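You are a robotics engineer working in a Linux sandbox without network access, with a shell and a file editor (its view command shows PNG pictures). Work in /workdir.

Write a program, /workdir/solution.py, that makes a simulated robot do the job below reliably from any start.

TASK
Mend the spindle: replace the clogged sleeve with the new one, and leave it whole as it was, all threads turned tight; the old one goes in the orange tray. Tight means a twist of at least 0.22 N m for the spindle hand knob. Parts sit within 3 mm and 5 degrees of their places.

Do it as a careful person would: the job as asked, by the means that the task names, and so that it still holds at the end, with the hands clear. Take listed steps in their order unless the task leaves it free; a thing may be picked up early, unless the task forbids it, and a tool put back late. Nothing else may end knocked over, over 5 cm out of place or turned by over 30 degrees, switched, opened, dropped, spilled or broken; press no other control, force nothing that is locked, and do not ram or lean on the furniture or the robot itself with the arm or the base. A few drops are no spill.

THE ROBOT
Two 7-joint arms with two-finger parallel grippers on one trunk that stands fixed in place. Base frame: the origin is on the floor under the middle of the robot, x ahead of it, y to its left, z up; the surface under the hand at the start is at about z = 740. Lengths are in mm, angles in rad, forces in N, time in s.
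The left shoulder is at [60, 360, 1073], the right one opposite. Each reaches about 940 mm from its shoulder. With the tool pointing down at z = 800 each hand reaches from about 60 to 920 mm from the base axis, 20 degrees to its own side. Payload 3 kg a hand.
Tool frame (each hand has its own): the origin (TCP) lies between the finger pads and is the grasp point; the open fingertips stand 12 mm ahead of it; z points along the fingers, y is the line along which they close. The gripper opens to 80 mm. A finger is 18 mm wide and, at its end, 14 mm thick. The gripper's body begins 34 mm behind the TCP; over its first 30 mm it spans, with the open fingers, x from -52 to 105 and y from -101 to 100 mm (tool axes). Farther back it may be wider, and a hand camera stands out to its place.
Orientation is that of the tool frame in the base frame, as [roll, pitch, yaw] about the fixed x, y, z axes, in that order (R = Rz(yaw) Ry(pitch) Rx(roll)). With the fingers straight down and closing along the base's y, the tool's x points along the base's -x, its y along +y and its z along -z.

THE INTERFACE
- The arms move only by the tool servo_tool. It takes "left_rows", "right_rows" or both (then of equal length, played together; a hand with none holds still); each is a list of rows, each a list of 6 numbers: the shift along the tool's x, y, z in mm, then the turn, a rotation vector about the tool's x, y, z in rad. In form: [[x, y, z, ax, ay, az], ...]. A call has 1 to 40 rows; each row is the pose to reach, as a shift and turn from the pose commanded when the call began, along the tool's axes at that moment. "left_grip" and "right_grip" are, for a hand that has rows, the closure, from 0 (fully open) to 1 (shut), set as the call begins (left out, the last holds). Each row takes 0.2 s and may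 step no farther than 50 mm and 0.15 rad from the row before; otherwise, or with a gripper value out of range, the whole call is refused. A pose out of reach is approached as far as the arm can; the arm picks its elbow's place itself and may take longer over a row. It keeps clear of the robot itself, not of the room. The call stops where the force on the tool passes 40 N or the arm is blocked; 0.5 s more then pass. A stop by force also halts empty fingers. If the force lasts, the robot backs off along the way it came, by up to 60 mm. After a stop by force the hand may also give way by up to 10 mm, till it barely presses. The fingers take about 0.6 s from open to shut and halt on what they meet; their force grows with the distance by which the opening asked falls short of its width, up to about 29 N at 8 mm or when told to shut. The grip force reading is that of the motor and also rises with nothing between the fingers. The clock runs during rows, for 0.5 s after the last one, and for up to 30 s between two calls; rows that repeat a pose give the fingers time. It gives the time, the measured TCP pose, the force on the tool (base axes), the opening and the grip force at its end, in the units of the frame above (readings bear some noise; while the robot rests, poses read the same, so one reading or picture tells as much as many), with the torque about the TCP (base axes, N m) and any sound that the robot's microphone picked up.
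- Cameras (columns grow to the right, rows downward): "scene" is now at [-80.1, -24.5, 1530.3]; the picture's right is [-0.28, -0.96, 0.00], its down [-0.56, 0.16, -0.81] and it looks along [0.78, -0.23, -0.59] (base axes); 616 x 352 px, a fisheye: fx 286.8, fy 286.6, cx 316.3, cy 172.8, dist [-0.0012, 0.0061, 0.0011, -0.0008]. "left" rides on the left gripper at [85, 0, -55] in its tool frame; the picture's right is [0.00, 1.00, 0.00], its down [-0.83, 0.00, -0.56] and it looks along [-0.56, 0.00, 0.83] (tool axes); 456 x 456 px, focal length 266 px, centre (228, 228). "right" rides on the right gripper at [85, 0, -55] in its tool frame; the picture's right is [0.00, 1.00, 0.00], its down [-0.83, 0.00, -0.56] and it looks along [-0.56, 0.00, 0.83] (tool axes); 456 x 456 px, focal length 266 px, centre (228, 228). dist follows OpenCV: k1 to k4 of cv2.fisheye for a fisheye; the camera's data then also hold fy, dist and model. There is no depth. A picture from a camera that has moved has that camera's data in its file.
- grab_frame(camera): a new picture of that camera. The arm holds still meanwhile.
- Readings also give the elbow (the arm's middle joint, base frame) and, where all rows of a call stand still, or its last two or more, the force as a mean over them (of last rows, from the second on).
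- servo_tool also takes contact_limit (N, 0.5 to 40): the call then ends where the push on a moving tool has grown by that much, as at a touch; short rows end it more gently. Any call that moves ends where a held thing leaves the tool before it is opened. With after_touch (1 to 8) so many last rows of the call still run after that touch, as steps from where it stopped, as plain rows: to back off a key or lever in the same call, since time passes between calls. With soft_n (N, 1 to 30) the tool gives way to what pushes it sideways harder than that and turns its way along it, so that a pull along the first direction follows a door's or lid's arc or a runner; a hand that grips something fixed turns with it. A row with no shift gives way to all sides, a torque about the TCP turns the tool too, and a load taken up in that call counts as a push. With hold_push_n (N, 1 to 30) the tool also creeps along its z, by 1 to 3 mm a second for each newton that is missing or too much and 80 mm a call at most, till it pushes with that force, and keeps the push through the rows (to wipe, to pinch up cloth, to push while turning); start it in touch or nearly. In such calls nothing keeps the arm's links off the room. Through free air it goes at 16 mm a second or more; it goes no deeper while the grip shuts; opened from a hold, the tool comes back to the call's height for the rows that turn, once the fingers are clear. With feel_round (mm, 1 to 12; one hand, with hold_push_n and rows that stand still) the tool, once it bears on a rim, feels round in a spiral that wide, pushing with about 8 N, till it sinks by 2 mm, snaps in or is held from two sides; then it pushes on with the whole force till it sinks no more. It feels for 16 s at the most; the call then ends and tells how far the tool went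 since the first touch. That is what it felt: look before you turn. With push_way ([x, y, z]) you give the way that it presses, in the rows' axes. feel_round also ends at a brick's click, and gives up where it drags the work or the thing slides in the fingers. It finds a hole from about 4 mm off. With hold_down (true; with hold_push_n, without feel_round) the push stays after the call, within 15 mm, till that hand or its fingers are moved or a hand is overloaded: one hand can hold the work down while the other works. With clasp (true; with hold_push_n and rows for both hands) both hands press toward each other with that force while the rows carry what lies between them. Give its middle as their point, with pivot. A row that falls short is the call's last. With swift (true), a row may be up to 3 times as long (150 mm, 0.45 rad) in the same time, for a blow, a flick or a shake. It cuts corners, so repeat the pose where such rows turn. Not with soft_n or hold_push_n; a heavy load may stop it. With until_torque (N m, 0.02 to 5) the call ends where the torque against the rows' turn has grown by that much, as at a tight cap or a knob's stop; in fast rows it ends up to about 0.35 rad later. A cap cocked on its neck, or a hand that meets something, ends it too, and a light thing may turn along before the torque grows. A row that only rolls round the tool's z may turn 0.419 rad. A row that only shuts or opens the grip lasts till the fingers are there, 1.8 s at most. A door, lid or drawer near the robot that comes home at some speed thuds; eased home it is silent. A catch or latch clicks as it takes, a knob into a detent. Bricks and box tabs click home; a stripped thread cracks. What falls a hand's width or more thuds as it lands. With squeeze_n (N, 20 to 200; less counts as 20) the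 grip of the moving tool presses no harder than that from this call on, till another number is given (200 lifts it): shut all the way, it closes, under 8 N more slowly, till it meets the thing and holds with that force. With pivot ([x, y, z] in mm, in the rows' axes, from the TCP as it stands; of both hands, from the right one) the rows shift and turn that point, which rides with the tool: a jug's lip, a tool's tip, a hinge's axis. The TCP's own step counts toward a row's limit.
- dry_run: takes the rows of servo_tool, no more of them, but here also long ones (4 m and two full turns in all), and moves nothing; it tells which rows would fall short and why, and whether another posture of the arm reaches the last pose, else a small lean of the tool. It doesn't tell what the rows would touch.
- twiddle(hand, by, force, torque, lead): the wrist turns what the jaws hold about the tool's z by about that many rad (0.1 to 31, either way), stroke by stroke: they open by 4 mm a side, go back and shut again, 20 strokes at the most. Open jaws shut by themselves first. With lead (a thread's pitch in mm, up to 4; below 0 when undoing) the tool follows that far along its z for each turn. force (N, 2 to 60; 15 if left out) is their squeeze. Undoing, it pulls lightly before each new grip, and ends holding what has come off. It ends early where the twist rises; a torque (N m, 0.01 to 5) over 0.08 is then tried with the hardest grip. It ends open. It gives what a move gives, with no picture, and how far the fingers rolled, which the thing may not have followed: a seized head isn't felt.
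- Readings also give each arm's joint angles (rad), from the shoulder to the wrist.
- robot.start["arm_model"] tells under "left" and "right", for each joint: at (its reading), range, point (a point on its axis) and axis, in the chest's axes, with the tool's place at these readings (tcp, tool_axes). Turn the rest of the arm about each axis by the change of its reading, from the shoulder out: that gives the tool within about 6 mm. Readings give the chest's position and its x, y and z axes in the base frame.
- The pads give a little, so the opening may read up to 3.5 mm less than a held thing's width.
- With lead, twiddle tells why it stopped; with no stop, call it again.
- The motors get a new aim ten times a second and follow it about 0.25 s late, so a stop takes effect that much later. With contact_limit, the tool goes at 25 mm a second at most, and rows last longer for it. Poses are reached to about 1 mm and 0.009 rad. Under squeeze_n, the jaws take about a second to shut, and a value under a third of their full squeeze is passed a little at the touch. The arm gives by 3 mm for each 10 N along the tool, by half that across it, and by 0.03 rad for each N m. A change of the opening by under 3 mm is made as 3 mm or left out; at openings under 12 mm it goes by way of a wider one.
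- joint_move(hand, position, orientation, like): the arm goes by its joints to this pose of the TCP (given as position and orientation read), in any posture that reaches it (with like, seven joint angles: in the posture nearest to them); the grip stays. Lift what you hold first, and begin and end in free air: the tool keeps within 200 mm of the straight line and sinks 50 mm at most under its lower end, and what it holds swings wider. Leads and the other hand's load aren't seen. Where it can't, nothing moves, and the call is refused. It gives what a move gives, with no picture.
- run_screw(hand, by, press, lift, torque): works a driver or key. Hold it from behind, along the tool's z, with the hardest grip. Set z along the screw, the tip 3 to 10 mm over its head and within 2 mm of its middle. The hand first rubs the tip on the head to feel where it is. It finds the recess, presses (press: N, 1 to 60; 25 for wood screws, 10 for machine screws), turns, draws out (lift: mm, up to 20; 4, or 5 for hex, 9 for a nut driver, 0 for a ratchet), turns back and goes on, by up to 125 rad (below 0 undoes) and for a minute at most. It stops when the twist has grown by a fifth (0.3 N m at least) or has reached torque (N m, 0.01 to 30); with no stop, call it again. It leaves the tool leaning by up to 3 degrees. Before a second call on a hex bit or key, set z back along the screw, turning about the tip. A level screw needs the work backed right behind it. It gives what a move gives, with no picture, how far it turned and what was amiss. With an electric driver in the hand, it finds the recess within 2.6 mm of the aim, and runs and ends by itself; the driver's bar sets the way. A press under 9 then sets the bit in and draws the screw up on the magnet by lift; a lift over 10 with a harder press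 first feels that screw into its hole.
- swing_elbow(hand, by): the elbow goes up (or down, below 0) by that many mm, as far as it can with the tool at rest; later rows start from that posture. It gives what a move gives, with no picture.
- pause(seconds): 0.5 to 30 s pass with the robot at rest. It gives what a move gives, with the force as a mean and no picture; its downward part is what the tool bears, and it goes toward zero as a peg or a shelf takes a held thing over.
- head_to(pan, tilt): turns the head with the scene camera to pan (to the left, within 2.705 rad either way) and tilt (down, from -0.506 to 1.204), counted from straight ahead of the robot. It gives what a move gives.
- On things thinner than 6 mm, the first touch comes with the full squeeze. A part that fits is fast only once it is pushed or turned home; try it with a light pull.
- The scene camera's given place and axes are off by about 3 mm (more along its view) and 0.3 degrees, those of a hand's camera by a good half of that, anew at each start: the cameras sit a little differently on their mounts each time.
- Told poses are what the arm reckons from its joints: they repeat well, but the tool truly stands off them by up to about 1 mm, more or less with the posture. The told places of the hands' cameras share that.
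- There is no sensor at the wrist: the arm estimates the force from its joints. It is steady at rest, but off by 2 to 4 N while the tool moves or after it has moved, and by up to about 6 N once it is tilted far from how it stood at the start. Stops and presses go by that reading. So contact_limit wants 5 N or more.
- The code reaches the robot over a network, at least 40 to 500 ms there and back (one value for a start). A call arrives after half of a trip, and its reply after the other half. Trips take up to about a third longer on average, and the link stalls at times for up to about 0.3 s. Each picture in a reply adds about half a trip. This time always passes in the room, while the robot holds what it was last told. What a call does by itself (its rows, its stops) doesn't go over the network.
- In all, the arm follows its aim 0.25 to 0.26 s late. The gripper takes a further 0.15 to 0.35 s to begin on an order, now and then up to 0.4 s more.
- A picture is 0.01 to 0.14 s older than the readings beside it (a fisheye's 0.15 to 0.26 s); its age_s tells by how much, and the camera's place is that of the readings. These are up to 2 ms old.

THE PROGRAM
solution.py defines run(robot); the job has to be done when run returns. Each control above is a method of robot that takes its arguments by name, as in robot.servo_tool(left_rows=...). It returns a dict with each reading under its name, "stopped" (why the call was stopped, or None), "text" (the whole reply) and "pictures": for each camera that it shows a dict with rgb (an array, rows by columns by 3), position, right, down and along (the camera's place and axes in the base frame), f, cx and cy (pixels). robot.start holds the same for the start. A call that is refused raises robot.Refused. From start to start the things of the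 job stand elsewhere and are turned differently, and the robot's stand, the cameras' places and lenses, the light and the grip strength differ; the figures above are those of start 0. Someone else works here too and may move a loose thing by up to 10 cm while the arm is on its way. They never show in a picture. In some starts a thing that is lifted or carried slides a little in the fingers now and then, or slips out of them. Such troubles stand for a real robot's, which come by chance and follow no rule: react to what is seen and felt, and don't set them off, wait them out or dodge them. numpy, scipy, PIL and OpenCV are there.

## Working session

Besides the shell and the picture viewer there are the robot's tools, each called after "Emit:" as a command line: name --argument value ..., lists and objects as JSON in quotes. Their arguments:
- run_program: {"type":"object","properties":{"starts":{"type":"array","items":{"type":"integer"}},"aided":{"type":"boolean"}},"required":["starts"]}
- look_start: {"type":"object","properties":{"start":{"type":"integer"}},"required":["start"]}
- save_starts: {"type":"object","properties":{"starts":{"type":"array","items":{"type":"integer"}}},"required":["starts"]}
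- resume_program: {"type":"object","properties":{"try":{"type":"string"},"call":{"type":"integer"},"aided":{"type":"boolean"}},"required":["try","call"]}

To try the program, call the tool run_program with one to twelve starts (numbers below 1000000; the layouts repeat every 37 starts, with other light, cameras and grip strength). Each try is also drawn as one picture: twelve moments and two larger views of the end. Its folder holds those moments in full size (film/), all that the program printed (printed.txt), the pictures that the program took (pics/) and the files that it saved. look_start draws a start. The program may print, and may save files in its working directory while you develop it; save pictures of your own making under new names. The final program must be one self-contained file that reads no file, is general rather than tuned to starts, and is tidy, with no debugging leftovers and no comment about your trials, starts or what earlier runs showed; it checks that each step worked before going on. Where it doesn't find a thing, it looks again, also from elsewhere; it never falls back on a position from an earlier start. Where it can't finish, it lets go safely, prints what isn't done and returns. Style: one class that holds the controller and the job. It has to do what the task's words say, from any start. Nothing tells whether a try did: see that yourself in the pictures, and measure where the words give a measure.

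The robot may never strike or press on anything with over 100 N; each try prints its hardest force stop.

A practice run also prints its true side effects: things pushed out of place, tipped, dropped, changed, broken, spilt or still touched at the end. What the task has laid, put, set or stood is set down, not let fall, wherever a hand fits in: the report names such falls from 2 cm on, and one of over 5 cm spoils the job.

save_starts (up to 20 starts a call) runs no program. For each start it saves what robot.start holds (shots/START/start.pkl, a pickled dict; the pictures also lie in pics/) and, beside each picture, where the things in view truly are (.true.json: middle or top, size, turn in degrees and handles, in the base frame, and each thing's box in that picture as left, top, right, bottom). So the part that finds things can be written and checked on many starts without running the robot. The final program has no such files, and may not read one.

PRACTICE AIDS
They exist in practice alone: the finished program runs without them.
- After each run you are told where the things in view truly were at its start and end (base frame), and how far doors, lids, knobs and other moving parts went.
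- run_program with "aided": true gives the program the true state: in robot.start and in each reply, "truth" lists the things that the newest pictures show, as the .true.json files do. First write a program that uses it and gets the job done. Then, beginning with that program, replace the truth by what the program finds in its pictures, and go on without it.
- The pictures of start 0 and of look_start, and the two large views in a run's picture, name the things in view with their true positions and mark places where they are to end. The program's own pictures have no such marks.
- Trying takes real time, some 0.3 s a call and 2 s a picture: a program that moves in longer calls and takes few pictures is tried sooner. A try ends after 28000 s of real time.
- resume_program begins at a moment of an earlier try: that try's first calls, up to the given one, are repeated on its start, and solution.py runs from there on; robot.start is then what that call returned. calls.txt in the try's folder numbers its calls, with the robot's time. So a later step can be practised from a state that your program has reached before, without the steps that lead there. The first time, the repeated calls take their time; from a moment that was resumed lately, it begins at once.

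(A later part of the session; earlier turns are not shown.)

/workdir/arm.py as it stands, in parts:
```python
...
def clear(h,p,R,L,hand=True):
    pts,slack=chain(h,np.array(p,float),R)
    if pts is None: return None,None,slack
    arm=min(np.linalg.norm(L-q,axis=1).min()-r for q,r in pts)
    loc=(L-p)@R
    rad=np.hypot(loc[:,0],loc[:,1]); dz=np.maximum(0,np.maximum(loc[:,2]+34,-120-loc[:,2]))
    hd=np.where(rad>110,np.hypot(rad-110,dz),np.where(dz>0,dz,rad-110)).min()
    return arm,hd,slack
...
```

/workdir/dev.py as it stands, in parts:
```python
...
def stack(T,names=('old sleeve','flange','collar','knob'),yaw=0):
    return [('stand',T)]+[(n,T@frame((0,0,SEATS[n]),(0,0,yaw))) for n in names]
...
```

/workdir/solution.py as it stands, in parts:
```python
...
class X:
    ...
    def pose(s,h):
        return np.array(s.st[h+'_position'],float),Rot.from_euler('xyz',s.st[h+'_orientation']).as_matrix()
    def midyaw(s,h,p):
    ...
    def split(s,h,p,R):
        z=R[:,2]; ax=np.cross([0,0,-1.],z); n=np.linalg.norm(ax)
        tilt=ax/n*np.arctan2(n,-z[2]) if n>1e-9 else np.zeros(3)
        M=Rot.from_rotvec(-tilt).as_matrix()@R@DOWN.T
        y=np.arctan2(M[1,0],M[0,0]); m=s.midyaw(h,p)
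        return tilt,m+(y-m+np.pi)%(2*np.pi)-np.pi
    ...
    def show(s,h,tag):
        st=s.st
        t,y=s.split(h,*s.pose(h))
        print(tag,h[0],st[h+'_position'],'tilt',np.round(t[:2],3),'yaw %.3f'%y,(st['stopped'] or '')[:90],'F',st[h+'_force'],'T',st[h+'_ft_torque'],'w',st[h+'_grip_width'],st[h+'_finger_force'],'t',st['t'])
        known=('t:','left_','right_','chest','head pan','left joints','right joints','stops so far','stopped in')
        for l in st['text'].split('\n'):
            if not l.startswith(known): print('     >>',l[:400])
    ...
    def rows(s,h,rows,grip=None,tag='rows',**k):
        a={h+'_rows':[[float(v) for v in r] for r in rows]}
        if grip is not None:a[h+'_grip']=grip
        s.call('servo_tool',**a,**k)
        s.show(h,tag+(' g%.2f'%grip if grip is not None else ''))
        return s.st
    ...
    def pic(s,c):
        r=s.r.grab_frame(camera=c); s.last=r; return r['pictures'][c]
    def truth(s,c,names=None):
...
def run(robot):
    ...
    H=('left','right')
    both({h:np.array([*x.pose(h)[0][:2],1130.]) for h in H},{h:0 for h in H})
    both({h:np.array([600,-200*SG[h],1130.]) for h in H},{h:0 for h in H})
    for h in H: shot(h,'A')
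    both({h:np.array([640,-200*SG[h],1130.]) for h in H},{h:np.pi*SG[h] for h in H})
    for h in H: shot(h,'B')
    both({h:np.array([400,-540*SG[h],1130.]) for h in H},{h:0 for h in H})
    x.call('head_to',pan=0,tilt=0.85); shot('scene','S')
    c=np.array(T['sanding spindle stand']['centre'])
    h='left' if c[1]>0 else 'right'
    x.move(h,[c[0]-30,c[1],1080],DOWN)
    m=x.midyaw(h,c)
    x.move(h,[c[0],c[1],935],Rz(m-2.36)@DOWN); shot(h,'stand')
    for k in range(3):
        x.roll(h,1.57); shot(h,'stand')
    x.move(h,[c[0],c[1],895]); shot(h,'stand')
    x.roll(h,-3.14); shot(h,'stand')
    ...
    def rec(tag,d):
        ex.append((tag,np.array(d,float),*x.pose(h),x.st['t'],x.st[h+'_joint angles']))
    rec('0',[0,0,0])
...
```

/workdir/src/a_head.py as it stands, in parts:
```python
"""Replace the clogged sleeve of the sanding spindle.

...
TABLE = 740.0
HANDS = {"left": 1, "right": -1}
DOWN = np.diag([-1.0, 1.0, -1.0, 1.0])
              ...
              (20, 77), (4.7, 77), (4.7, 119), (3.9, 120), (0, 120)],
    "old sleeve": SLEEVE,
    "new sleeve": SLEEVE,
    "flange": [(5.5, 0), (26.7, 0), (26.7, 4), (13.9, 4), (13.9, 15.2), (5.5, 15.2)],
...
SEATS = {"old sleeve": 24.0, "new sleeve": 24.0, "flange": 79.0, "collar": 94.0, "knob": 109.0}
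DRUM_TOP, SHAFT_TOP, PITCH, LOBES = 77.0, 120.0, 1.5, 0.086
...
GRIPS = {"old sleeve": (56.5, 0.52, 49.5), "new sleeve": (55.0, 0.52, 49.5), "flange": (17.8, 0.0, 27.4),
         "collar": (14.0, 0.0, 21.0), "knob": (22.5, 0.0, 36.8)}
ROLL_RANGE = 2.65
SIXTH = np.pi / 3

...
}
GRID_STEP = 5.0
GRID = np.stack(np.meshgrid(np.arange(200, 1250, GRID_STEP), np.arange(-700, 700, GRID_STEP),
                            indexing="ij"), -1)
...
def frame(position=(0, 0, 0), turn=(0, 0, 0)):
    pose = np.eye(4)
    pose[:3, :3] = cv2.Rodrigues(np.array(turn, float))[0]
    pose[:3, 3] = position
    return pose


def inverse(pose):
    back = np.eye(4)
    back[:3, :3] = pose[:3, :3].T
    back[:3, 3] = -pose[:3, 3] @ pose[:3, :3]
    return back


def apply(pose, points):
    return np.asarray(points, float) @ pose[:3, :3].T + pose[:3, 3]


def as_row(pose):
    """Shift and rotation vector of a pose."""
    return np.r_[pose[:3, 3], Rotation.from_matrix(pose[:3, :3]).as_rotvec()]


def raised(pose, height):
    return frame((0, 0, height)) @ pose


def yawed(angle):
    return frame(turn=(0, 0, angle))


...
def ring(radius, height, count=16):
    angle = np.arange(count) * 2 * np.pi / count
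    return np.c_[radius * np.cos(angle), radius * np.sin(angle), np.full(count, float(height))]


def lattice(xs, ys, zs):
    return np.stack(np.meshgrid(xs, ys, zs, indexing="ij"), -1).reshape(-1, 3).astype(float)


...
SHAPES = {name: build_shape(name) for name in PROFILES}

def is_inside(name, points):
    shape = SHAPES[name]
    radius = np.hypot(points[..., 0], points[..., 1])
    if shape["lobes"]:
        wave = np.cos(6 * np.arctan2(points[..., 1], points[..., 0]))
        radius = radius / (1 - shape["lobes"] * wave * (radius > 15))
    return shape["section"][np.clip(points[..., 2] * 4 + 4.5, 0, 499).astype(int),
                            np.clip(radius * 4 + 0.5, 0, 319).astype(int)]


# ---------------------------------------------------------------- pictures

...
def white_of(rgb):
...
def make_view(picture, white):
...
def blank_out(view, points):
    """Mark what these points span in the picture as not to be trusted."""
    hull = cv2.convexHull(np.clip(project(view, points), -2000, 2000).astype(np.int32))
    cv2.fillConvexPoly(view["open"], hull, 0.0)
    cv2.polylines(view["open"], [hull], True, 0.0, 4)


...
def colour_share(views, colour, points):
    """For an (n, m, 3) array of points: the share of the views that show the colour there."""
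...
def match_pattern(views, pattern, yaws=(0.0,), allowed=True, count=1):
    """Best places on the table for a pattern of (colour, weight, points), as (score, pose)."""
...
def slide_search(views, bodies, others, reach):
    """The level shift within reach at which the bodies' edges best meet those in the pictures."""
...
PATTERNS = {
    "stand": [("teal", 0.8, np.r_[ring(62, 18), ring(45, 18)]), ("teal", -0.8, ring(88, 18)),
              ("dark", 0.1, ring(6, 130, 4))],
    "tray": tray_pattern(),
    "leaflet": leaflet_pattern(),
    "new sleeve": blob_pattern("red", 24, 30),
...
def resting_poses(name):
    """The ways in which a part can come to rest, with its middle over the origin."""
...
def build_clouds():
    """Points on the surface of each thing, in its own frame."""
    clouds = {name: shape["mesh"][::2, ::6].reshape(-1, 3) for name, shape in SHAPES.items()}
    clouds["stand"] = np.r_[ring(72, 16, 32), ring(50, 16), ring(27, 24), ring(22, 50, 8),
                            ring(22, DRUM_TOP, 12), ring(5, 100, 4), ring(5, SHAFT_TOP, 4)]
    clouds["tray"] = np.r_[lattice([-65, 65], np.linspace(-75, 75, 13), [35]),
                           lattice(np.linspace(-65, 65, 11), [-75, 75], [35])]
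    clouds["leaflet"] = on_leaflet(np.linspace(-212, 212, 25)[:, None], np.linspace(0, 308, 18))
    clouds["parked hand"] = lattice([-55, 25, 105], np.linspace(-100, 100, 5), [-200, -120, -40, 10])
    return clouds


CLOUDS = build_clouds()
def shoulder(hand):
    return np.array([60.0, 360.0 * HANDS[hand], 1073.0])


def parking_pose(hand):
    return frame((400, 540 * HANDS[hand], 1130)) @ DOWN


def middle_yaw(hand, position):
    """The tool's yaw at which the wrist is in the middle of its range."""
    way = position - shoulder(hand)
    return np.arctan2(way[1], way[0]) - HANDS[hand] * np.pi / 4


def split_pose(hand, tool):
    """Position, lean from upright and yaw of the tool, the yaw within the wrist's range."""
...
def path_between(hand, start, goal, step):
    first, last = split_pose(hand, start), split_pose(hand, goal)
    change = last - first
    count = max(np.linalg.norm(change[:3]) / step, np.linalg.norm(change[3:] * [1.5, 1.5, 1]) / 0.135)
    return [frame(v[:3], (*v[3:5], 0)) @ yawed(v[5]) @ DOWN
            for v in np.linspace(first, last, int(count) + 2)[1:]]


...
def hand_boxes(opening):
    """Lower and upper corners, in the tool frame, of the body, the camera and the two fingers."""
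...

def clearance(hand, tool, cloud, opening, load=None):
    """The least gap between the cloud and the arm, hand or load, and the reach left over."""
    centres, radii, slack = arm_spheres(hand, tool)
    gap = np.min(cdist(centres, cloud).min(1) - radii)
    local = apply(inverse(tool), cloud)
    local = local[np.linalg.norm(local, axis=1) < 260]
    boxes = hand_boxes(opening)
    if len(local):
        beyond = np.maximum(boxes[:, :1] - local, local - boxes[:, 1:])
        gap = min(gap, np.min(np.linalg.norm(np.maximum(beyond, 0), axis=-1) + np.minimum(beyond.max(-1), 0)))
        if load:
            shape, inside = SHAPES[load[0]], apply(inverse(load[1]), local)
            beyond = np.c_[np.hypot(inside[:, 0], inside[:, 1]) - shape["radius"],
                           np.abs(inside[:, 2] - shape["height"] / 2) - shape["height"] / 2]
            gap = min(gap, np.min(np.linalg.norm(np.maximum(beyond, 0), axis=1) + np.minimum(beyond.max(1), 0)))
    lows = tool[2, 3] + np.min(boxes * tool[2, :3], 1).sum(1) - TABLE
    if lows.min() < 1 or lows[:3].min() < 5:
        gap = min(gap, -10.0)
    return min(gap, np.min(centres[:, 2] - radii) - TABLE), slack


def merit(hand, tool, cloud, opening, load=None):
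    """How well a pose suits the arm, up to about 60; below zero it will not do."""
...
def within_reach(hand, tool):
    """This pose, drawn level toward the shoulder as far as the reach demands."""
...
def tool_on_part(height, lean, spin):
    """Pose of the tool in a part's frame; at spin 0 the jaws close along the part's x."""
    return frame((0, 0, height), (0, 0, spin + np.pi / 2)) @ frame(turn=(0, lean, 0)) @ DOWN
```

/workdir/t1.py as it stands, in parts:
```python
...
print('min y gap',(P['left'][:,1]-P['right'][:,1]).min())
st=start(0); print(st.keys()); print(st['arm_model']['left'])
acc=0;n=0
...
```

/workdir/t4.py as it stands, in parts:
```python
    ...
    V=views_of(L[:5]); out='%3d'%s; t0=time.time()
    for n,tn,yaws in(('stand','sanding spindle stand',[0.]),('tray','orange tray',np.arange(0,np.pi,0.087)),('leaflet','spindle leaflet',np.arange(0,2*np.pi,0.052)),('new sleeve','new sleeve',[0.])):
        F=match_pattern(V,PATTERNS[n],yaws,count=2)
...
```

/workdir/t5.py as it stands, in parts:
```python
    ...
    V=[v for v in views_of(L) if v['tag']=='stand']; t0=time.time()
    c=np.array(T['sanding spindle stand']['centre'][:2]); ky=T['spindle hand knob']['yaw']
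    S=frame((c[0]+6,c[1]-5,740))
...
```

```bash
cd /workdir/src && python - <<'E'
s=open('a_head.py').read()
s=s.replace('''    lows = tool[2, 3] + np.min(boxes * tool[2, :3], 1).sum(1) - TABLE
    if lows.min() < 1 or lows[:3].min() < 5:
        gap = min(gap, -10.0)
''','''    if not clears_table(tool, opening):
        gap = min(gap, -10.0)
''')
s=s.replace('''def clearance(''','''def clears_table(tool, opening):
    lows = tool[2, 3] + np.min(hand_boxes(opening) * tool[2, :3], 1).sum(1) - TABLE
    return lows.min() > 0.8 and lows[:3].min() > 5


def clearance(''')
open('a_head.py','w').write(s)
E
cat > b_job.py <<'E'


# ---------------------------------------------------------------- the job

class SpindleJob:
    """Controller and job. One hand works at a time while the other is parked.

    A step that goes wrong raises RuntimeError; the part is then looked for and the step redone.
    """

    def __init__(self, robot):
        self.robot = robot
        self.now = robot.start
        self.hand = self.main = "left"
        self.aims = {hand: self.pose(hand) for hand in HANDS}
        self.mounts = {camera: np.eye(4) for camera in (*HANDS, "scene")}
        self.whites = {}
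        self.places = {}
        self.stack = ["old sleeve", "flange", "collar", "knob"]
        self.held = self.grip = self.grip_bias = None
        self.free = self.mat = None
        self.tight_height = SEATS["knob"]

    # ------------------------------------------------------------ readings and moves

    def reading(self, name):
        return np.array(self.now[f"{self.hand}_{name}"], float)

    def pose(self, hand=None):
        hand = hand or self.hand
        turn = Rotation.from_euler("xyz", self.now[hand + "_orientation"]).as_rotvec()
        return frame(self.now[hand + "_position"], turn)

    def twist(self):
        """The tool's yaw, counted from the middle of the wrist's range."""
        parts = split_pose(self.hand, self.pose())
        return parts[5] - middle_yaw(self.hand, parts[:3])

    def call(self, control, **arguments):
        try:
            self.now = getattr(self.robot, control)(**arguments)
        except self.robot.Refused as refusal:
            raise RuntimeError(f"a call was refused: {refusal}") from refusal
        return self.now

    def servo(self, rows, opening=None, **options):
        """Play rows from the commanded pose and keep track of it. True unless the call was stopped."""
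        options[self.hand + "_rows"] = np.array(rows, float).tolist()
        if opening is not None:
            options[self.hand + "_grip"] = 1 - opening / 80
        stopped = self.call("servo_tool", **options)["stopped"]
        aim = self.aims[self.hand] @ frame(rows[-1][:3], rows[-1][3:])
        miss = as_row(inverse(aim) @ self.pose())
        give = 2.2 + 0.35 * np.linalg.norm(self.reading("force"))
        adrift = np.linalg.norm(miss[:3]) > give or np.linalg.norm(miss[3:]) > 0.05
        self.aims[self.hand] = self.pose() if stopped or adrift else aim
        if self.held:
            if stopped:
                self.call("pause", seconds=0.8)
            if self.reading("grip_width") < 0.5 * GRIPS[self.held][2]:
                name, self.held = self.held, None
                self.places[name] = self.pose() @ self.grip
                raise RuntimeError(f"the {name} left the fingers")
        return not stopped

    def glide(self, goal, step=35.0, opening=None, **options):
        """Move in a straight line. True unless something stopped the hand."""
        path = path_between(self.hand, self.aims[self.hand], goal, step)
        while path:
            back = inverse(self.aims[self.hand])
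            rows = [as_row(back @ pose) for pose in path[:38]]
            rows = rows[:20] if max(np.linalg.norm(row[3:]) for row in rows) > 2.5 else rows
            if not self.servo(rows, opening, **options):
                return False
            path = path[len(rows):] and path_between(self.hand, self.aims[self.hand], goal, step)
        return True

    def settle(self, goal):
        """Go to a pose close by and correct what the arm misses it by."""
        self.glide(goal, 12)
        for _ in range(4):
            miss = as_row(inverse(goal) @ self.pose())
            if np.linalg.norm(miss[:3]) < 0.6 and np.linalg.norm(miss[3:5]) < 0.005:
                break
            self.aims[self.hand] = goal @ frame(0.7 * miss[:3], 0.7 * miss[3:])
            self.glide(goal, 12)

    def jaws(self, opening):
        if opening > 0:
            self.held = None
        self.servo([np.zeros(6)], opening)

    def cloud(self, without=(), hand=None):
        idle = "right" if (hand or self.hand) == "left" else "left"
        things = {**self.places, "parked hand": parking_pose(idle)}
        return np.concatenate([apply(pose, CLOUDS[name]) for name, pose in things.items()
                               if name != self.held and name not in without])

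    def travel(self, goal, opening=None):
        """Move to a pose by the lowest way that keeps arm, hand and load clear of everything."""
        hand, start, cloud = self.hand, self.aims[self.hand], self.cloud()
        load = (self.held, self.grip) if self.held else None
        width = GRIPS[self.held][2] if self.held else 80
        ends = [(end[:3, 3], clearance(hand, end, cloud, width, load)[0]) for end in (start, goal)]

        def spare(pose):
            needed = min(30, *(gap + 0.25 * np.linalg.norm(pose[:3, 3] - end) for end, gap in ends))
            return clearance(hand, pose, cloud, width, load)[0] - needed + 3

        routes = []
        lowest = max(start[2, 3], goal[2, 3]) if self.held else max(min(start[2, 3], goal[2, 3]), TABLE + 95)
        for level in np.arange(min(lowest, 1160), 1161, 25):
            stops = [within_reach(hand, raised(end, max(0, level - end[2, 3]))) for end in (start, goal)]
            stops = [start, *stops, goal]
            worst = min(spare(pose) for a, b in zip(stops, stops[1:]) for pose in path_between(hand, a, b, 15))
            routes.append((min(worst, 0), -level, stops))
            if worst >= 0:
                break
        stops = max(routes, key=lambda route: route[:2])[2]
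        for before, stop in zip(stops, stops[1:]):
            if not np.allclose(before, stop, atol=1e-3) and not self.glide(stop, 25 if load else 40, opening):
                raise RuntimeError("the arm met something on its way")
        if np.linalg.norm(self.pose()[:3, 3] - goal[:3, 3]) > 10:
            raise RuntimeError("the arm fell short")

    def use(self, hand):
        if hand != self.hand:
            self.travel(parking_pose(self.hand))
            self.hand = hand

    # ------------------------------------------------------------ looking

    def look(self, camera=None, at_load=False):
        camera = camera or self.hand
        picture = self.call("grab_frame", camera=camera)["pictures"][camera]
        if camera not in self.whites:
            self.whites[camera] = white_of(picture["rgb"])
        view = make_view(picture, self.whites[camera])
        view["pose"] = view["pose"] @ self.mounts[camera]
        view["open"][[0, -1]] = view["open"][:, [0, -1]] = 0
        if camera in HANDS:
            view["open"][-16:] = 0
            jaw = self.reading("grip_width") / 2
            for side in (-1, 1):
                pad = lattice([-9, 9], side * (jaw + np.array([1, 15])), [-10, 10])
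                shank = np.r_[lattice([-11, 11], side * (jaw + np.array([4, 18])), [0]),
                              lattice([-14, 14], side * (jaw + np.array([5, 42])), [-45])]
                blank_out(view, apply(self.pose(), pad))
                blank_out(view, apply(self.pose(), shank))
            if self.held and not at_load:
                blank_out(view, apply(self.pose() @ self.grip, CLOUDS[self.held]))
        return view

    def bodies(self, without=()):
        return [(name, pose) for name, pose in self.places.items()
                if name in SHAPES and name != self.held and name not in without]

    def survey(self, stations):
        """Views of the table from high up by both hands, and one by the head."""
        views = []
        for hand in sorted(HANDS, key=lambda hand: hand != self.hand):
            self.use(hand)
            for x, y, yaw in stations:
                self.travel(frame((x, y * HANDS[hand], 1130), (0, 0, yaw * HANDS[hand])) @ DOWN, 80)
                views.append(self.look())
        self.travel(parking_pose(self.hand))
        self.call("head_to", pan=0.0, tilt=0.85)
        return views + [self.look("scene")]

    def likely_places(self, name, views, count=1):
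        """Where these views show the thing's colours, the likeliest place first."""
        yaws = {"tray": np.arange(36) * np.pi / 36, "leaflet": np.arange(120) * np.pi / 60}.get(name, [0.0])
        reach = np.min([np.linalg.norm(GRID - shoulder(hand)[:2], axis=-1) for hand in HANDS], 0)
        allowed = reach < (1200 if name == "leaflet" else 960)
        if name in SEATS and "leaflet" in self.places:
            local = apply(inverse(self.places["leaflet"]), np.dstack([GRID, 0 * reach]))
            allowed &= (np.abs(local[..., 0]) > 215) | (local[..., 1] < -96) | (local[..., 1] > 400)
        least = {"stand": 0.35, "tray": 0.4, "leaflet": 0.24}.get(name, 0.08)
        return [pose for score, pose in match_pattern(views, PATTERNS[name], yaws, allowed, count)
                if score > least]

    def find_things(self):
        """Find the stand, the tray, the new sleeve and the leaflet, and the room on the table."""
        views = []
        for stations in STATIONS:
            views += self.survey(stations)
            for name in ("leaflet", "stand", "tray", "new sleeve"):
                for pose in self.likely_places(name, views):
                    self.places[name] = pose
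            if len(self.places) == 4:
                break
        for name in ("stand", "tray", "new sleeve"):
            if name not in self.places:
                raise RuntimeError(f"the {name} was not found")
        self.move_spindle(self.places["stand"])
        for view in views:
            for name in ("stand", "leaflet"):
                if name in self.places:
                    blank_out(view, apply(self.places[name], CLOUDS[name]))
        level = np.dstack([GRID, np.full(GRID.shape[:2], TABLE)])
        mat, bare = (colour_share(views, colour, level)[0] for colour in ("mat", "white"))
        _, patches = cv2.connectedComponents((cv2.blur(mat + bare, (2, 2)) > 0.5).astype(np.uint8), None, 4)
        near = np.linalg.norm(GRID - self.places["stand"][:2, 3], axis=-1) < 200
        table = patches == np.argmax(np.bincount(patches[near], minlength=2)[1:]) + 1
        self.free, self.mat = (cv2.distanceTransform(area.astype(np.uint8), cv2.DIST_L2, 5) * GRID_STEP
                               for area in (table, table & (mat > bare)))

    def views_of(self, point, height=170.0):
        """Two close views of a point on the table, some way apart."""
        options = []
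        for hand in HANDS:
            cloud = self.cloud(hand=hand)
            for level in (height, height + 80, height + 200):
                for yaw in np.arange(8) * np.pi / 4:
                    above = frame((*point[:2], TABLE + level), (0, 0, yaw)) @ DOWN
                    wanted = [above @ frame((0, side, 0)) for side in (-45, 45)]
                    pair = [within_reach(hand, pose) for pose in wanted]
                    rating = min(merit(hand, pose, cloud, 80) - 0.3 * np.linalg.norm(pose - ideal)
                                 for pose, ideal in zip(pair, wanted))
                    options.append((rating - 0.1 * level + 8 * (hand == self.hand), hand, pair))
        _, hand, pair = max(options, key=lambda option: option[0])
        self.use(hand)
        views = []
        for pose in pair:
            self.travel(pose, 80)
            views.append(self.look())
        return views

    def shows_colour(self, name, pose, views):
        """Whether the part's outer wall has its own colour where the cameras see it."""
        shape = SHAPES[name]
        points = apply(pose, ring(shape["radius"] - 1, shape["height"] * (0.25 if name == "flange" else 0.7), 24))
        share = colour_share(views, PATTERNS[name][0][0], points[None])[0][0]
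        return name == "flange" or np.sort(share)[-5] > 0.25

    def locate(self, name, point, views, reach=22):
        """Fit the part, however it may rest, near a point. True if it is there."""
        others, trials = self.bodies([name]), []
        for rest in resting_poses(name):
            pose = frame((*point[:2], TABLE)) @ rest
            score, shift = slide_search(views, [(name, pose)], others, reach)
            trials.append((score, shift @ pose))
        fits = []
        for _, pose in sorted(trials, key=lambda trial: -trial[0])[:5]:
            agreed, motion, _ = fit_edges(views, [(name, pose)], others, middle_of(name, pose),
                                          (6, 6, 6, 0.2, 0.2, 0.3 * (name == "knob")))
            fits.append((agreed, motion @ pose))
        agreed, pose = max(fits, key=lambda fit: fit[0])
        if agreed < 0.5 or not self.shows_colour(name, pose, views):
            return False
        if pose[2, 2] > 0.997 and abs(pose[2, 3] - TABLE) < 3:
            pose = frame((*pose[:2, 3], TABLE), (0, 0, np.arctan2(pose[1, 0], pose[0, 0])))
        self.places[name] = pose
        return True

    def search(self, name):
        """Find a part anew: first where it was last, then round there, then all over the table."""
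        last = middle_of(name, self.places.pop(name, self.places["stand"]))[:3, 3]
        views = self.views_of(last)
        if self.locate(name, last, views):
            return
        tried = []
        for stations in (None, *STATIONS):
            views = views + self.survey(stations) if stations else self.views_of(last, 300)
            for place in self.likely_places(name, views, 3):
                point = place[:3, 3]
                if all(np.linalg.norm(point - other) > 15 for other in tried):
                    tried.append(point)
                    if self.locate(name, point, self.views_of(point)):
                        return
        raise LookupError(f"the {name} was not found")

    def sight_part(self, name, view, reach=10):
        """Bring the known pose of a loose part up to date. Returns how far off it was."""
        pose, others = self.places[name], self.bodies([name])
        shift = slide_search([view], [(name, pose)], others, reach)[1]
        loose = 0.0 if is_standing(pose) else 1.0
        freedom = (3, 3, 0.5 * loose, 0.02 * loose, 0.02 * loose, 0.2 * (name == "knob"))
        agreed, motion, _ = fit_edges([view], [(name, shift @ pose)], others,
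                                      middle_of(name, shift @ pose), freedom)
        if agreed < 0.45:
            raise RuntimeError(f"the {name} is not where it was")
        self.places[name] = motion @ shift @ pose
        return np.linalg.norm(self.places[name][:3, 3] - pose[:3, 3])

    def move_spindle(self, stand):
        """Note the stand's pose; the parts on it follow."""
        motion = stand @ inverse(self.places["stand"])
        self.places["stand"] = stand
        for name in self.stack:
            known = self.places.get(name)
            self.places[name] = raised(stand, SEATS[name]) if known is None else motion @ known

    def sight_spindle(self, view, reach=8):
        """Bring the spindle's place up to date. Returns how far off it was."""
        before = self.places["stand"]
        spindle = [(name, self.places[name]) for name in ("stand", *self.stack) if name != self.held]
        shift = slide_search([view], spindle, [], reach)[1]
        spindle = [(name, shift @ pose) for name, pose in spindle]
        agreed, motion, _ = fit_edges([view], spindle, [], shift @ before, (3, 3, 0, 0, 0, 0))
        if agreed < 0.45:
            raise RuntimeError("the spindle is not as it was")
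        self.move_spindle(motion @ shift @ before)
        return np.linalg.norm(self.places["stand"][:3, 3] - before[:3, 3])

    def sight_seated(self, name, view):
        """Measure a part that should be on the spindle. Returns its height over its seat, or None."""
        pose, others = self.places[name], self.bodies([name])
        sideways, spin = (0.3, 0.3) if name == "knob" else (1.5, 0.0)
        starts = [pose]
        if name == "knob":
            starts = [raised(pose, rise) @ yawed(turn) for rise in (-2, 0, 2) for turn in np.arange(8) * SIXTH / 8]
        pose = max(starts, key=lambda start: slide_search([view], [(name, start)], others, 0)[0])
        agreed, motion, _ = fit_edges([view], [(name, pose)], others, pose, (sideways, sideways, 2, 0, 0, spin))
        pose = motion @ pose
        offset = pose[:3, 3] - self.places["stand"][:3, 3]
        if agreed < 0.4 or np.hypot(*offset[:2]) > 2.5:
            return None
        self.places[name] = pose
        return offset[2] - SEATS[name]

    def sight_load(self, view):
        """Fit the held part in the fingers, where it can shift and swing. Returns the fit and its pose."""
        tool, fits = self.pose(), []
        seen = tool @ self.grip_bias @ self.grip
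        for slip, swing in ((0, 0), (4, 0), (8, 0), (2, 0.2), (2, -0.2)):
            start = raised(tool @ frame(turn=(0, swing, 0)) @ inverse(tool) @ seen, -slip)
            agreed, motion, _ = fit_edges([view], [(self.held, start)], [], tool, (3, 0.5, 3, 0.003, 0.1, 0))
            fits.append((agreed, inverse(tool) @ motion @ start))
            if agreed > 0.62:
                break
        return max(fits, key=lambda fit: fit[0])

    def check_load(self):
        """Look whether the held part has slid in the fingers and allow for it. True if it has."""
        agreed, seen = self.sight_load(self.look(at_load=True))
        if agreed < 0.3:
            raise RuntimeError(f"the {self.held} does not sit in the fingers as it should")
        grip = inverse(self.grip_bias) @ seen
        change = as_row(inverse(self.grip) @ grip)
        slid = np.linalg.norm(change[:3]) > 1.0 or np.linalg.norm(change[3:]) > 0.035
        if slid:
            self.grip = grip
        return slid

    def calibrate(self):
        """Choose the hand for the spindle; measure the spindle and that hand's camera from all round."""
        for _ in range(3):
            stand = self.places["stand"]
            ratings = {hand: min(merit(hand, raised(stand, height) @ yawed(middle_yaw(hand, stand[:3, 3])) @ DOWN,
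                                       self.cloud(["stand", *self.stack], hand), 80) for height in (95, 150))
                       + 0.02 * HANDS[hand] * stand[1, 3] for hand in HANDS}
            self.main = max(ratings, key=ratings.get)
            self.use(self.main)
            middle, views = middle_yaw(self.hand, stand[:3, 3]), []
            for height, twist in ((190, 0.8), (190, 2.3), (190, -0.8), (190, -2.3), (162, -2.3), (162, 0.8)):
                above = within_reach(self.hand, frame((*stand[:2, 3], TABLE + height), (0, 0, middle + twist)) @ DOWN)
                self.travel(above, 80)
                views.append(self.look())
                if len(views) == 1 and not self.spindle_in(views[0], 20):
                    break
            if len(views) > 1 and self.fit_mount(views):
                return
            self.search_spindle()
        raise RuntimeError("the spindle could not be measured")

    def spindle_in(self, view, reach):
        spindle = [(name, self.places[name]) for name in ("stand", *self.stack) if name != "knob"]
        return slide_search([view], spindle, [], reach)[0] > 0.3

    def fit_mount(self, views):
        """Fit the spindle's place and the camera's mount to views from all round. True if they agree."""
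        spindle = [(name, self.places[name]) for name in ("stand", *self.stack) if name != "knob"]
        shifts = np.concatenate([slide_search([view], spindle, [], 20)[1][:2, 3] for view in views[:4]])
        effects = np.concatenate([np.c_[np.eye(2), -view["pose"][:2, :2]] for view in views[:4]])
        guess = np.linalg.lstsq(effects, shifts, rcond=None)[0]
        stand, first = frame((*guess[:2], 0)) @ self.places["stand"], frame((*guess[2:], 0))
        views = [{**view, "pose": view["pose"] @ first} for view in views]
        stand = max((stand @ yawed(turn) for turn in np.arange(12) * SIXTH / 12), key=lambda pose: slide_search(
            views[:4], [("knob", raised(pose, SEATS["knob"]))], [], 1.2)[0])
        spindle = [(name, raised(stand, SEATS.get(name, 0))) for name in ("stand", *self.stack)]
        agreed, motion, mount = fit_edges(views, spindle, [], stand, (3, 3, 0, 0, 0, 0.2),
                                          (2, 2, 2, 0.003, 0.003, 0.003))
        if agreed < 0.55:
            return False
        self.places.update({name: motion @ pose for name, pose in spindle})
        self.mounts[self.hand] = self.mounts[self.hand] @ first @ mount
        return True

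    def search_spindle(self):
        """Find the stand anew, from above where it was and then all over the table."""
        for stations in (None, *STATIONS):
            views = self.survey(stations) if stations else self.views_of(self.places["stand"][:3, 3], 300)
            for pose in self.likely_places("stand", views):
                self.move_spindle(frame(pose[:3, 3] - self.places["stand"][:3, 3]) @ self.places["stand"])
                return
        raise LookupError("the stand was not found")

    def search_tray(self):
        for stations in (None, *STATIONS):
            views = self.survey(stations) if stations else self.views_of(self.places["tray"][:3, 3], 300)
            for pose in self.likely_places("tray", views):
                self.places["tray"] = pose
                return
        raise LookupError("the tray was not found")

    # ------------------------------------------------------------ choosing grips and places

    def best_grip(self, hand, name, pose, exact, without=()):
        """The best way for a hand to take a part at this pose, as (merit, part's pose in the tool).

        An exact grip is the one with which the part comes off the spindle or goes on it.
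        """
        cloud = self.cloud([name, *without], hand)
        holds = [GRIPS[name][:2]]
        if not exact:
            top = SHAPES[name]["height"]
            holds += [(top - depth, lean) for depth in (1, 5, 11) if depth < top / 4 + 2
                      for lean in (0, 0.3, -0.3, 0.55, 0.8, 1.0)]
        ends = [np.eye(4)]
        if pose[2, 2] < 0.5 and name not in ("knob", "flange"):
            ends.append(frame((0, 0, SHAPES[name]["height"]), (0, np.pi, 0)))
        spins = np.arange(6) * SIXTH if name == "knob" else np.arange(12) * np.pi / 6
        options = [(-np.inf, None, None)]
        for height, lean in holds:
            if clears_table(raised(tool_on_part(height, lean, 0), TABLE), 80):
                for end in ends:
                    for spin in spins:
                        hold = tool_on_part(height, lean, spin)
                        rating = merit(hand, pose @ end @ hold, cloud, 80) - 0.3 * height
                        options.append((rating + 0.3 * holds[0][0], inverse(hold), pose @ end))
        return max(options, key=lambda option: option[0])

    def best_setting(self, hand, name, grip, seat, without=(), count=12):
        """The best turn in which to stand a part with this grip on a seat, as (merit, part's pose)."""
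        cloud = self.cloud([name, *without], hand)
        poses = [seat @ yawed(turn) for turn in np.arange(count) * 2 * np.pi / count]
        return max(((merit(hand, pose @ inverse(grip), cloud, 80), pose) for pose in poses),
                   key=lambda option: option[0])

    def best_spot(self, name, grip, taker):
        """Where on the table to stand a part so that the hand `taker` can take it again."""
        radius = SHAPES[name]["radius"]
        cells = np.argwhere(self.free[::2, ::2] > radius + 12) * 2
        spots, on_mat = GRID[tuple(cells.T)], self.mat[tuple(cells.T)] > radius + 8
        cloud = self.cloud([name, "parked hand"])
        room = cdist(spots, cloud[cloud[:, 2] < TABLE + 70, :2]).min(1) - radius
        away = np.linalg.norm(spots - self.places["stand"][:2, 3], axis=1)
        liking = (25 if name == "flange" else 10) * on_mat + 0.3 * np.minimum(room, 50) - 0.06 * away
        for hand in (self.hand, taker):
            liking[np.linalg.norm(spots - shoulder(hand)[:2], axis=1) > 880] = -np.inf
        if name in ("knob", "collar", "flange"):
            liking += 8 * np.clip(HANDS[self.main] * spots[:, 1] / 100, -1, 1)
        liking[(room < 22) | (away < 95 + radius)] = -np.inf
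        best = (-np.inf, None)
        for k in np.argsort(-liking)[:400]:
            if liking[k] + 58 < best[0] or liking[k] == -np.inf:
                break
            rating, pose = self.best_setting(self.hand, name, grip, frame((*spots[k], TABLE)), count=6)
            if rating > 0 and rating + liking[k] > best[0]:
                rating = min(rating, self.best_grip(taker, name, pose, True)[0])
                if rating > 0 and rating + liking[k] > best[0]:
                    best = (rating + liking[k], pose)
        if best[1] is None:
            raise RuntimeError(f"there is no room to stand the {name}")
        return best[1]

    def tray_seat(self):
        return raised(self.places["tray"], 4)

    def tray_hand(self):
        grip = inverse(tool_on_part(*GRIPS["old sleeve"][:2], 0))
        ratings = {hand: self.best_setting(hand, "old sleeve", grip, self.tray_seat(), ["tray"])[0]
                   + 12 * (hand == self.main) for hand in HANDS}
        return max(ratings, key=ratings.get)

    # ------------------------------------------------------------ taking and setting down

    def take(self, hand, name, exact):
        """Grip a part on the spindle or the table, and lift it clear."""
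        self.use(hand)
        mounted = name in self.stack
        spindle = ["stand", *self.stack] if mounted else []
        for _ in range(4):
            rating, grip, self.places[name] = self.best_grip(hand, name, self.places[name], exact, spindle)
            if rating < 0:
                raise RuntimeError(f"the {name} cannot be reached")
            pose = self.places[name]
            way = pose[:3, 2] if pose[2, 2] > 0.8 else np.array([0, 0, 1.0])
            rise = max(30, TABLE + SHAFT_TOP + 25 - (pose @ inverse(grip))[2, 3]) if mounted else 55
            self.travel(within_reach(hand, frame(rise * way) @ pose @ inverse(grip)), 80)
            view = self.look()
            if (self.sight_spindle(view) if mounted else self.sight_part(name, view)) < 4:
                break
        if mounted and self.sight_seated(name, view) is None:
            raise RuntimeError(f"the {name} is not on the spindle")
        tool = self.places[name] @ inverse(grip)
        if mounted:
            tool[:2, 3] = self.places["stand"][:2, 3]
        self.settle(frame(min(rise, 25) * way) @ tool)
        self.glide(tool, 5, contact_limit=9)
        if np.linalg.norm(self.pose()[:3, 3] - tool[:3, 3]) > 3:
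            raise RuntimeError(f"the fingers met something above the {name}")
        self.settle(tool)
        self.close_on(name, mounted)
        if mounted and name == "knob":
            self.unscrew()
        lift = TABLE + SHAFT_TOP + 12 - (self.pose() @ self.grip)[2, 3] if mounted else 25
        if mounted:
            self.stack.remove(name)
        if not self.glide(frame(lift * way) @ self.aims[hand], 5):
            raise RuntimeError(f"the {name} does not come free")

    def close_on(self, name, mounted):
        """Shut the jaws on a part and measure how it sits in them."""
        self.jaws(0)
        width = self.reading("grip_width")
        if abs(width - GRIPS[name][2]) > 3 and (mounted or width < 0.5 * GRIPS[name][2]):
            raise RuntimeError(f"the jaws did not get the {name}")
        tool, pose = self.pose(), self.places[name]
        grip = inverse(tool) @ pose
        grip[1, 3] -= apply(grip, [0, 0, GRIPS[name][0]])[1]
        self.held, self.grip, self.grip_bias = name, grip, np.eye(4)
        view = self.look(at_load=True)
        if mounted or is_standing(pose):
            level = frame(tool[:3, 3])
            motion = fit_edges([view], [(name, tool @ grip)], self.bodies(), level, (1, 1, 0, 0, 0, 0))[1]
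            self.grip = inverse(tool) @ motion @ tool @ grip
            self.grip_bias = self.sight_load(view)[1] @ inverse(self.grip)
        else:
            self.grip = self.sight_load(view)[1]

    def let_go(self, pose):
        """Open the jaws, leaving the held part at this pose, and rise clear of it."""
        name = self.held
        self.jaws(min(80, GRIPS[name][2] + 24))
        self.places[name] = pose
        top = TABLE + SHAFT_TOP + 25 if name in self.stack else 0
        self.glide(within_reach(self.hand, raised(self.aims[self.hand], max(45, top - self.pose()[2, 3]))), 12)

    def set_down(self, pose):
        """Lower the held part from just above this pose till it stands, and let go."""
        self.glide(raised(pose @ inverse(self.grip), 6), 5, contact_limit=8)
        self.glide(raised(pose @ inverse(self.grip), -1.5), 1.5, contact_limit=6)
        if (self.pose() @ self.grip)[2, 3] > pose[2, 3] + 6:
            raise RuntimeError(f"something is in the way of the {self.held}")
        name = self.held
        self.let_go(pose)
        self.sight_part(name, self.look())

    def put_aside(self, taker):
        """Stand the held part on a free spot of the table."""
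        name = self.held
        self.check_load()
        for _ in range(3):
            pose = self.best_spot(name, self.grip, taker)
            self.travel(raised(pose @ inverse(self.grip), 30))
            view = self.look()
            around = apply(pose, ring(SHAPES[name]["radius"] + 6, 0, 24))[None]
            (mat, seen), (bare, _) = (colour_share([view], colour, around) for colour in ("mat", "white"))
            if np.sum(seen * (mat + bare < 0.3)) < 0.5 * seen.sum() + 1:
                break
            self.free[np.linalg.norm(GRID - pose[:2, 3], axis=-1) < 60] = 0
        self.check_load()
        self.set_down(pose)

    def put_in_tray(self):
        name = self.held
        self.check_load()
        for height in (130, 130, 130):
            before = self.places["tray"]
            pose = self.best_setting(self.hand, name, self.grip, self.tray_seat(), ["tray"])[1]
            self.travel(within_reach(self.hand, raised(pose @ inverse(self.grip), height)))
            found = self.likely_places("tray", [self.look()])
            if not found:
                raise RuntimeError("the tray is not where it was")
            self.places["tray"] = found[0]
            if np.linalg.norm(found[0][:3, 3] - before[:3, 3]) < 20:
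                break
        rating, pose = self.best_setting(self.hand, name, self.grip, self.tray_seat(), ["tray"])
        if rating < 0:
            raise RuntimeError("the tray is out of this hand's reach")
        self.travel(raised(pose @ inverse(self.grip), 45))
        self.check_load()
        self.set_down(pose)

    def in_tray(self, name):
        middle = apply(inverse(self.places["tray"]), middle_of(name, self.places[name])[:3, 3])
        return bool(np.all(np.abs(middle) < (45, 55, 42)))

    # ------------------------------------------------------------ work on the spindle

    def over_shaft(self, turn, height):
        """Tool pose that holds the part upright on the spindle's axis, its foot at this height."""
        return frame((*self.places["stand"][:2, 3], TABLE + height), (0, 0, turn)) @ inverse(self.grip)

    def foot_height(self):
        return (self.pose() @ self.grip)[2, 3] - TABLE

    def line_up(self, turn, height):
        """Hold the part over the shaft, checking both by eye."""
        for _ in range(4):
            self.settle(self.over_shaft(turn, height))
            slid = self.check_load()
            if self.sight_spindle(self.look()) < 1.0 and not slid:
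                break
        self.settle(self.over_shaft(turn, height))

    def bring_over_shaft(self, twist=None):
        """Carry the held part over the shaft. Returns the turn about the axis in which it is held."""
        self.check_load()
        stand = frame(self.places["stand"][:3, 3])
        pose = self.best_setting(self.hand, self.held, self.grip, raised(stand, SEATS[self.held]),
                                 ["stand", *self.stack], 24)[1]
        turn = np.arctan2(pose[1, 0], pose[0, 0])
        if twist is not None:
            turn += middle_yaw(self.hand, stand[:3, 3]) + twist - split_pose(self.hand, pose @ inverse(self.grip))[5]
        self.travel(self.over_shaft(turn, SHAFT_TOP + 25))
        self.check_load()
        self.sight_spindle(self.look(), 14)
        self.line_up(turn, SHAFT_TOP + 5)
        return turn

    def slip_on(self):
        """Put the held sleeve, flange or collar on the spindle, down to its seat."""
        name = self.held
        entry = DRUM_TOP if "sleeve" in name else SHAFT_TOP
        seat = SEATS[name]
        if "sleeve" in name:
            seat = max(seat, SLEEVE_STOP - apply(inverse(self.grip), [0, 0, 0])[2])
        turn = self.bring_over_shaft()
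        for attempt in range(5):
            if attempt or entry < SHAFT_TOP:
                self.glide(self.over_shaft(turn, entry + 5), 5, contact_limit=10)
                self.line_up(turn, entry + 5)
            self.glide(self.over_shaft(turn, entry - 6), 1.2, contact_limit=6)
            if self.foot_height() > entry - 4 and attempt:
                self.feel_in()
            if self.foot_height() < entry - 3.5:
                break
        else:
            raise RuntimeError(f"the {name} does not go on")
        for limit in (7, 10, 14):
            if self.glide(self.over_shaft(turn, seat - 0.8), 3, contact_limit=limit) or self.foot_height() < seat + 2:
                break
        if self.foot_height() > seat + 12:
            raise RuntimeError(f"the {name} sticks on the way down")
        self.stack.append(name)
        self.let_go(raised(self.places["stand"], SEATS[name]))
        view = self.look()
        self.sight_spindle(view)
        rise = self.sight_seated(name, view)
        if rise is None or abs(rise) > 2.5:
            raise RuntimeError(f"the {name} is not on its seat")

    def feel_in(self):
        """Let the held part feel round for the shaft or drum that it rests on."""
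        down = self.pose()[:3, :3].T @ [0, 0, -1]
        self.servo([np.zeros(6)] * 2, hold_push_n=6, feel_round=4, push_way=down.tolist())
        self.aims[self.hand] = self.pose()

    def turn_knob(self, angle, step, **options):
        """Turn the held knob about the spindle's axis, following the thread. True unless stopped."""
        aim = self.aims[self.hand]
        axis = frame((*self.places["stand"][:2, 3], 0))
        count = int(np.ceil(abs(angle) / step))
        done = 0
        while done < count:
            angles = np.arange(1, min(40, count - done) + 1) * angle / count
            aim, rows = self.aims[self.hand], []
            for part in angles:
                rise = 0.0 if "hold_push_n" in options else part * PITCH / (2 * np.pi)
                if step > 0.15:
                    rows.append(np.array([0, 0, -rise, 0, 0, -part]))
                else:
                    goal = raised(axis @ yawed(part) @ inverse(axis) @ aim, rise)
                    rows.append(np.r_[(inverse(aim) @ goal)[:3, 3], part * aim[2, :3]])
            if not self.servo(rows, **options):
                return False
            done += len(angles)
        return True

    def regrip_knob(self, twist):
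        """Let go of the knob on its thread, roll to about this twist and grip it again.

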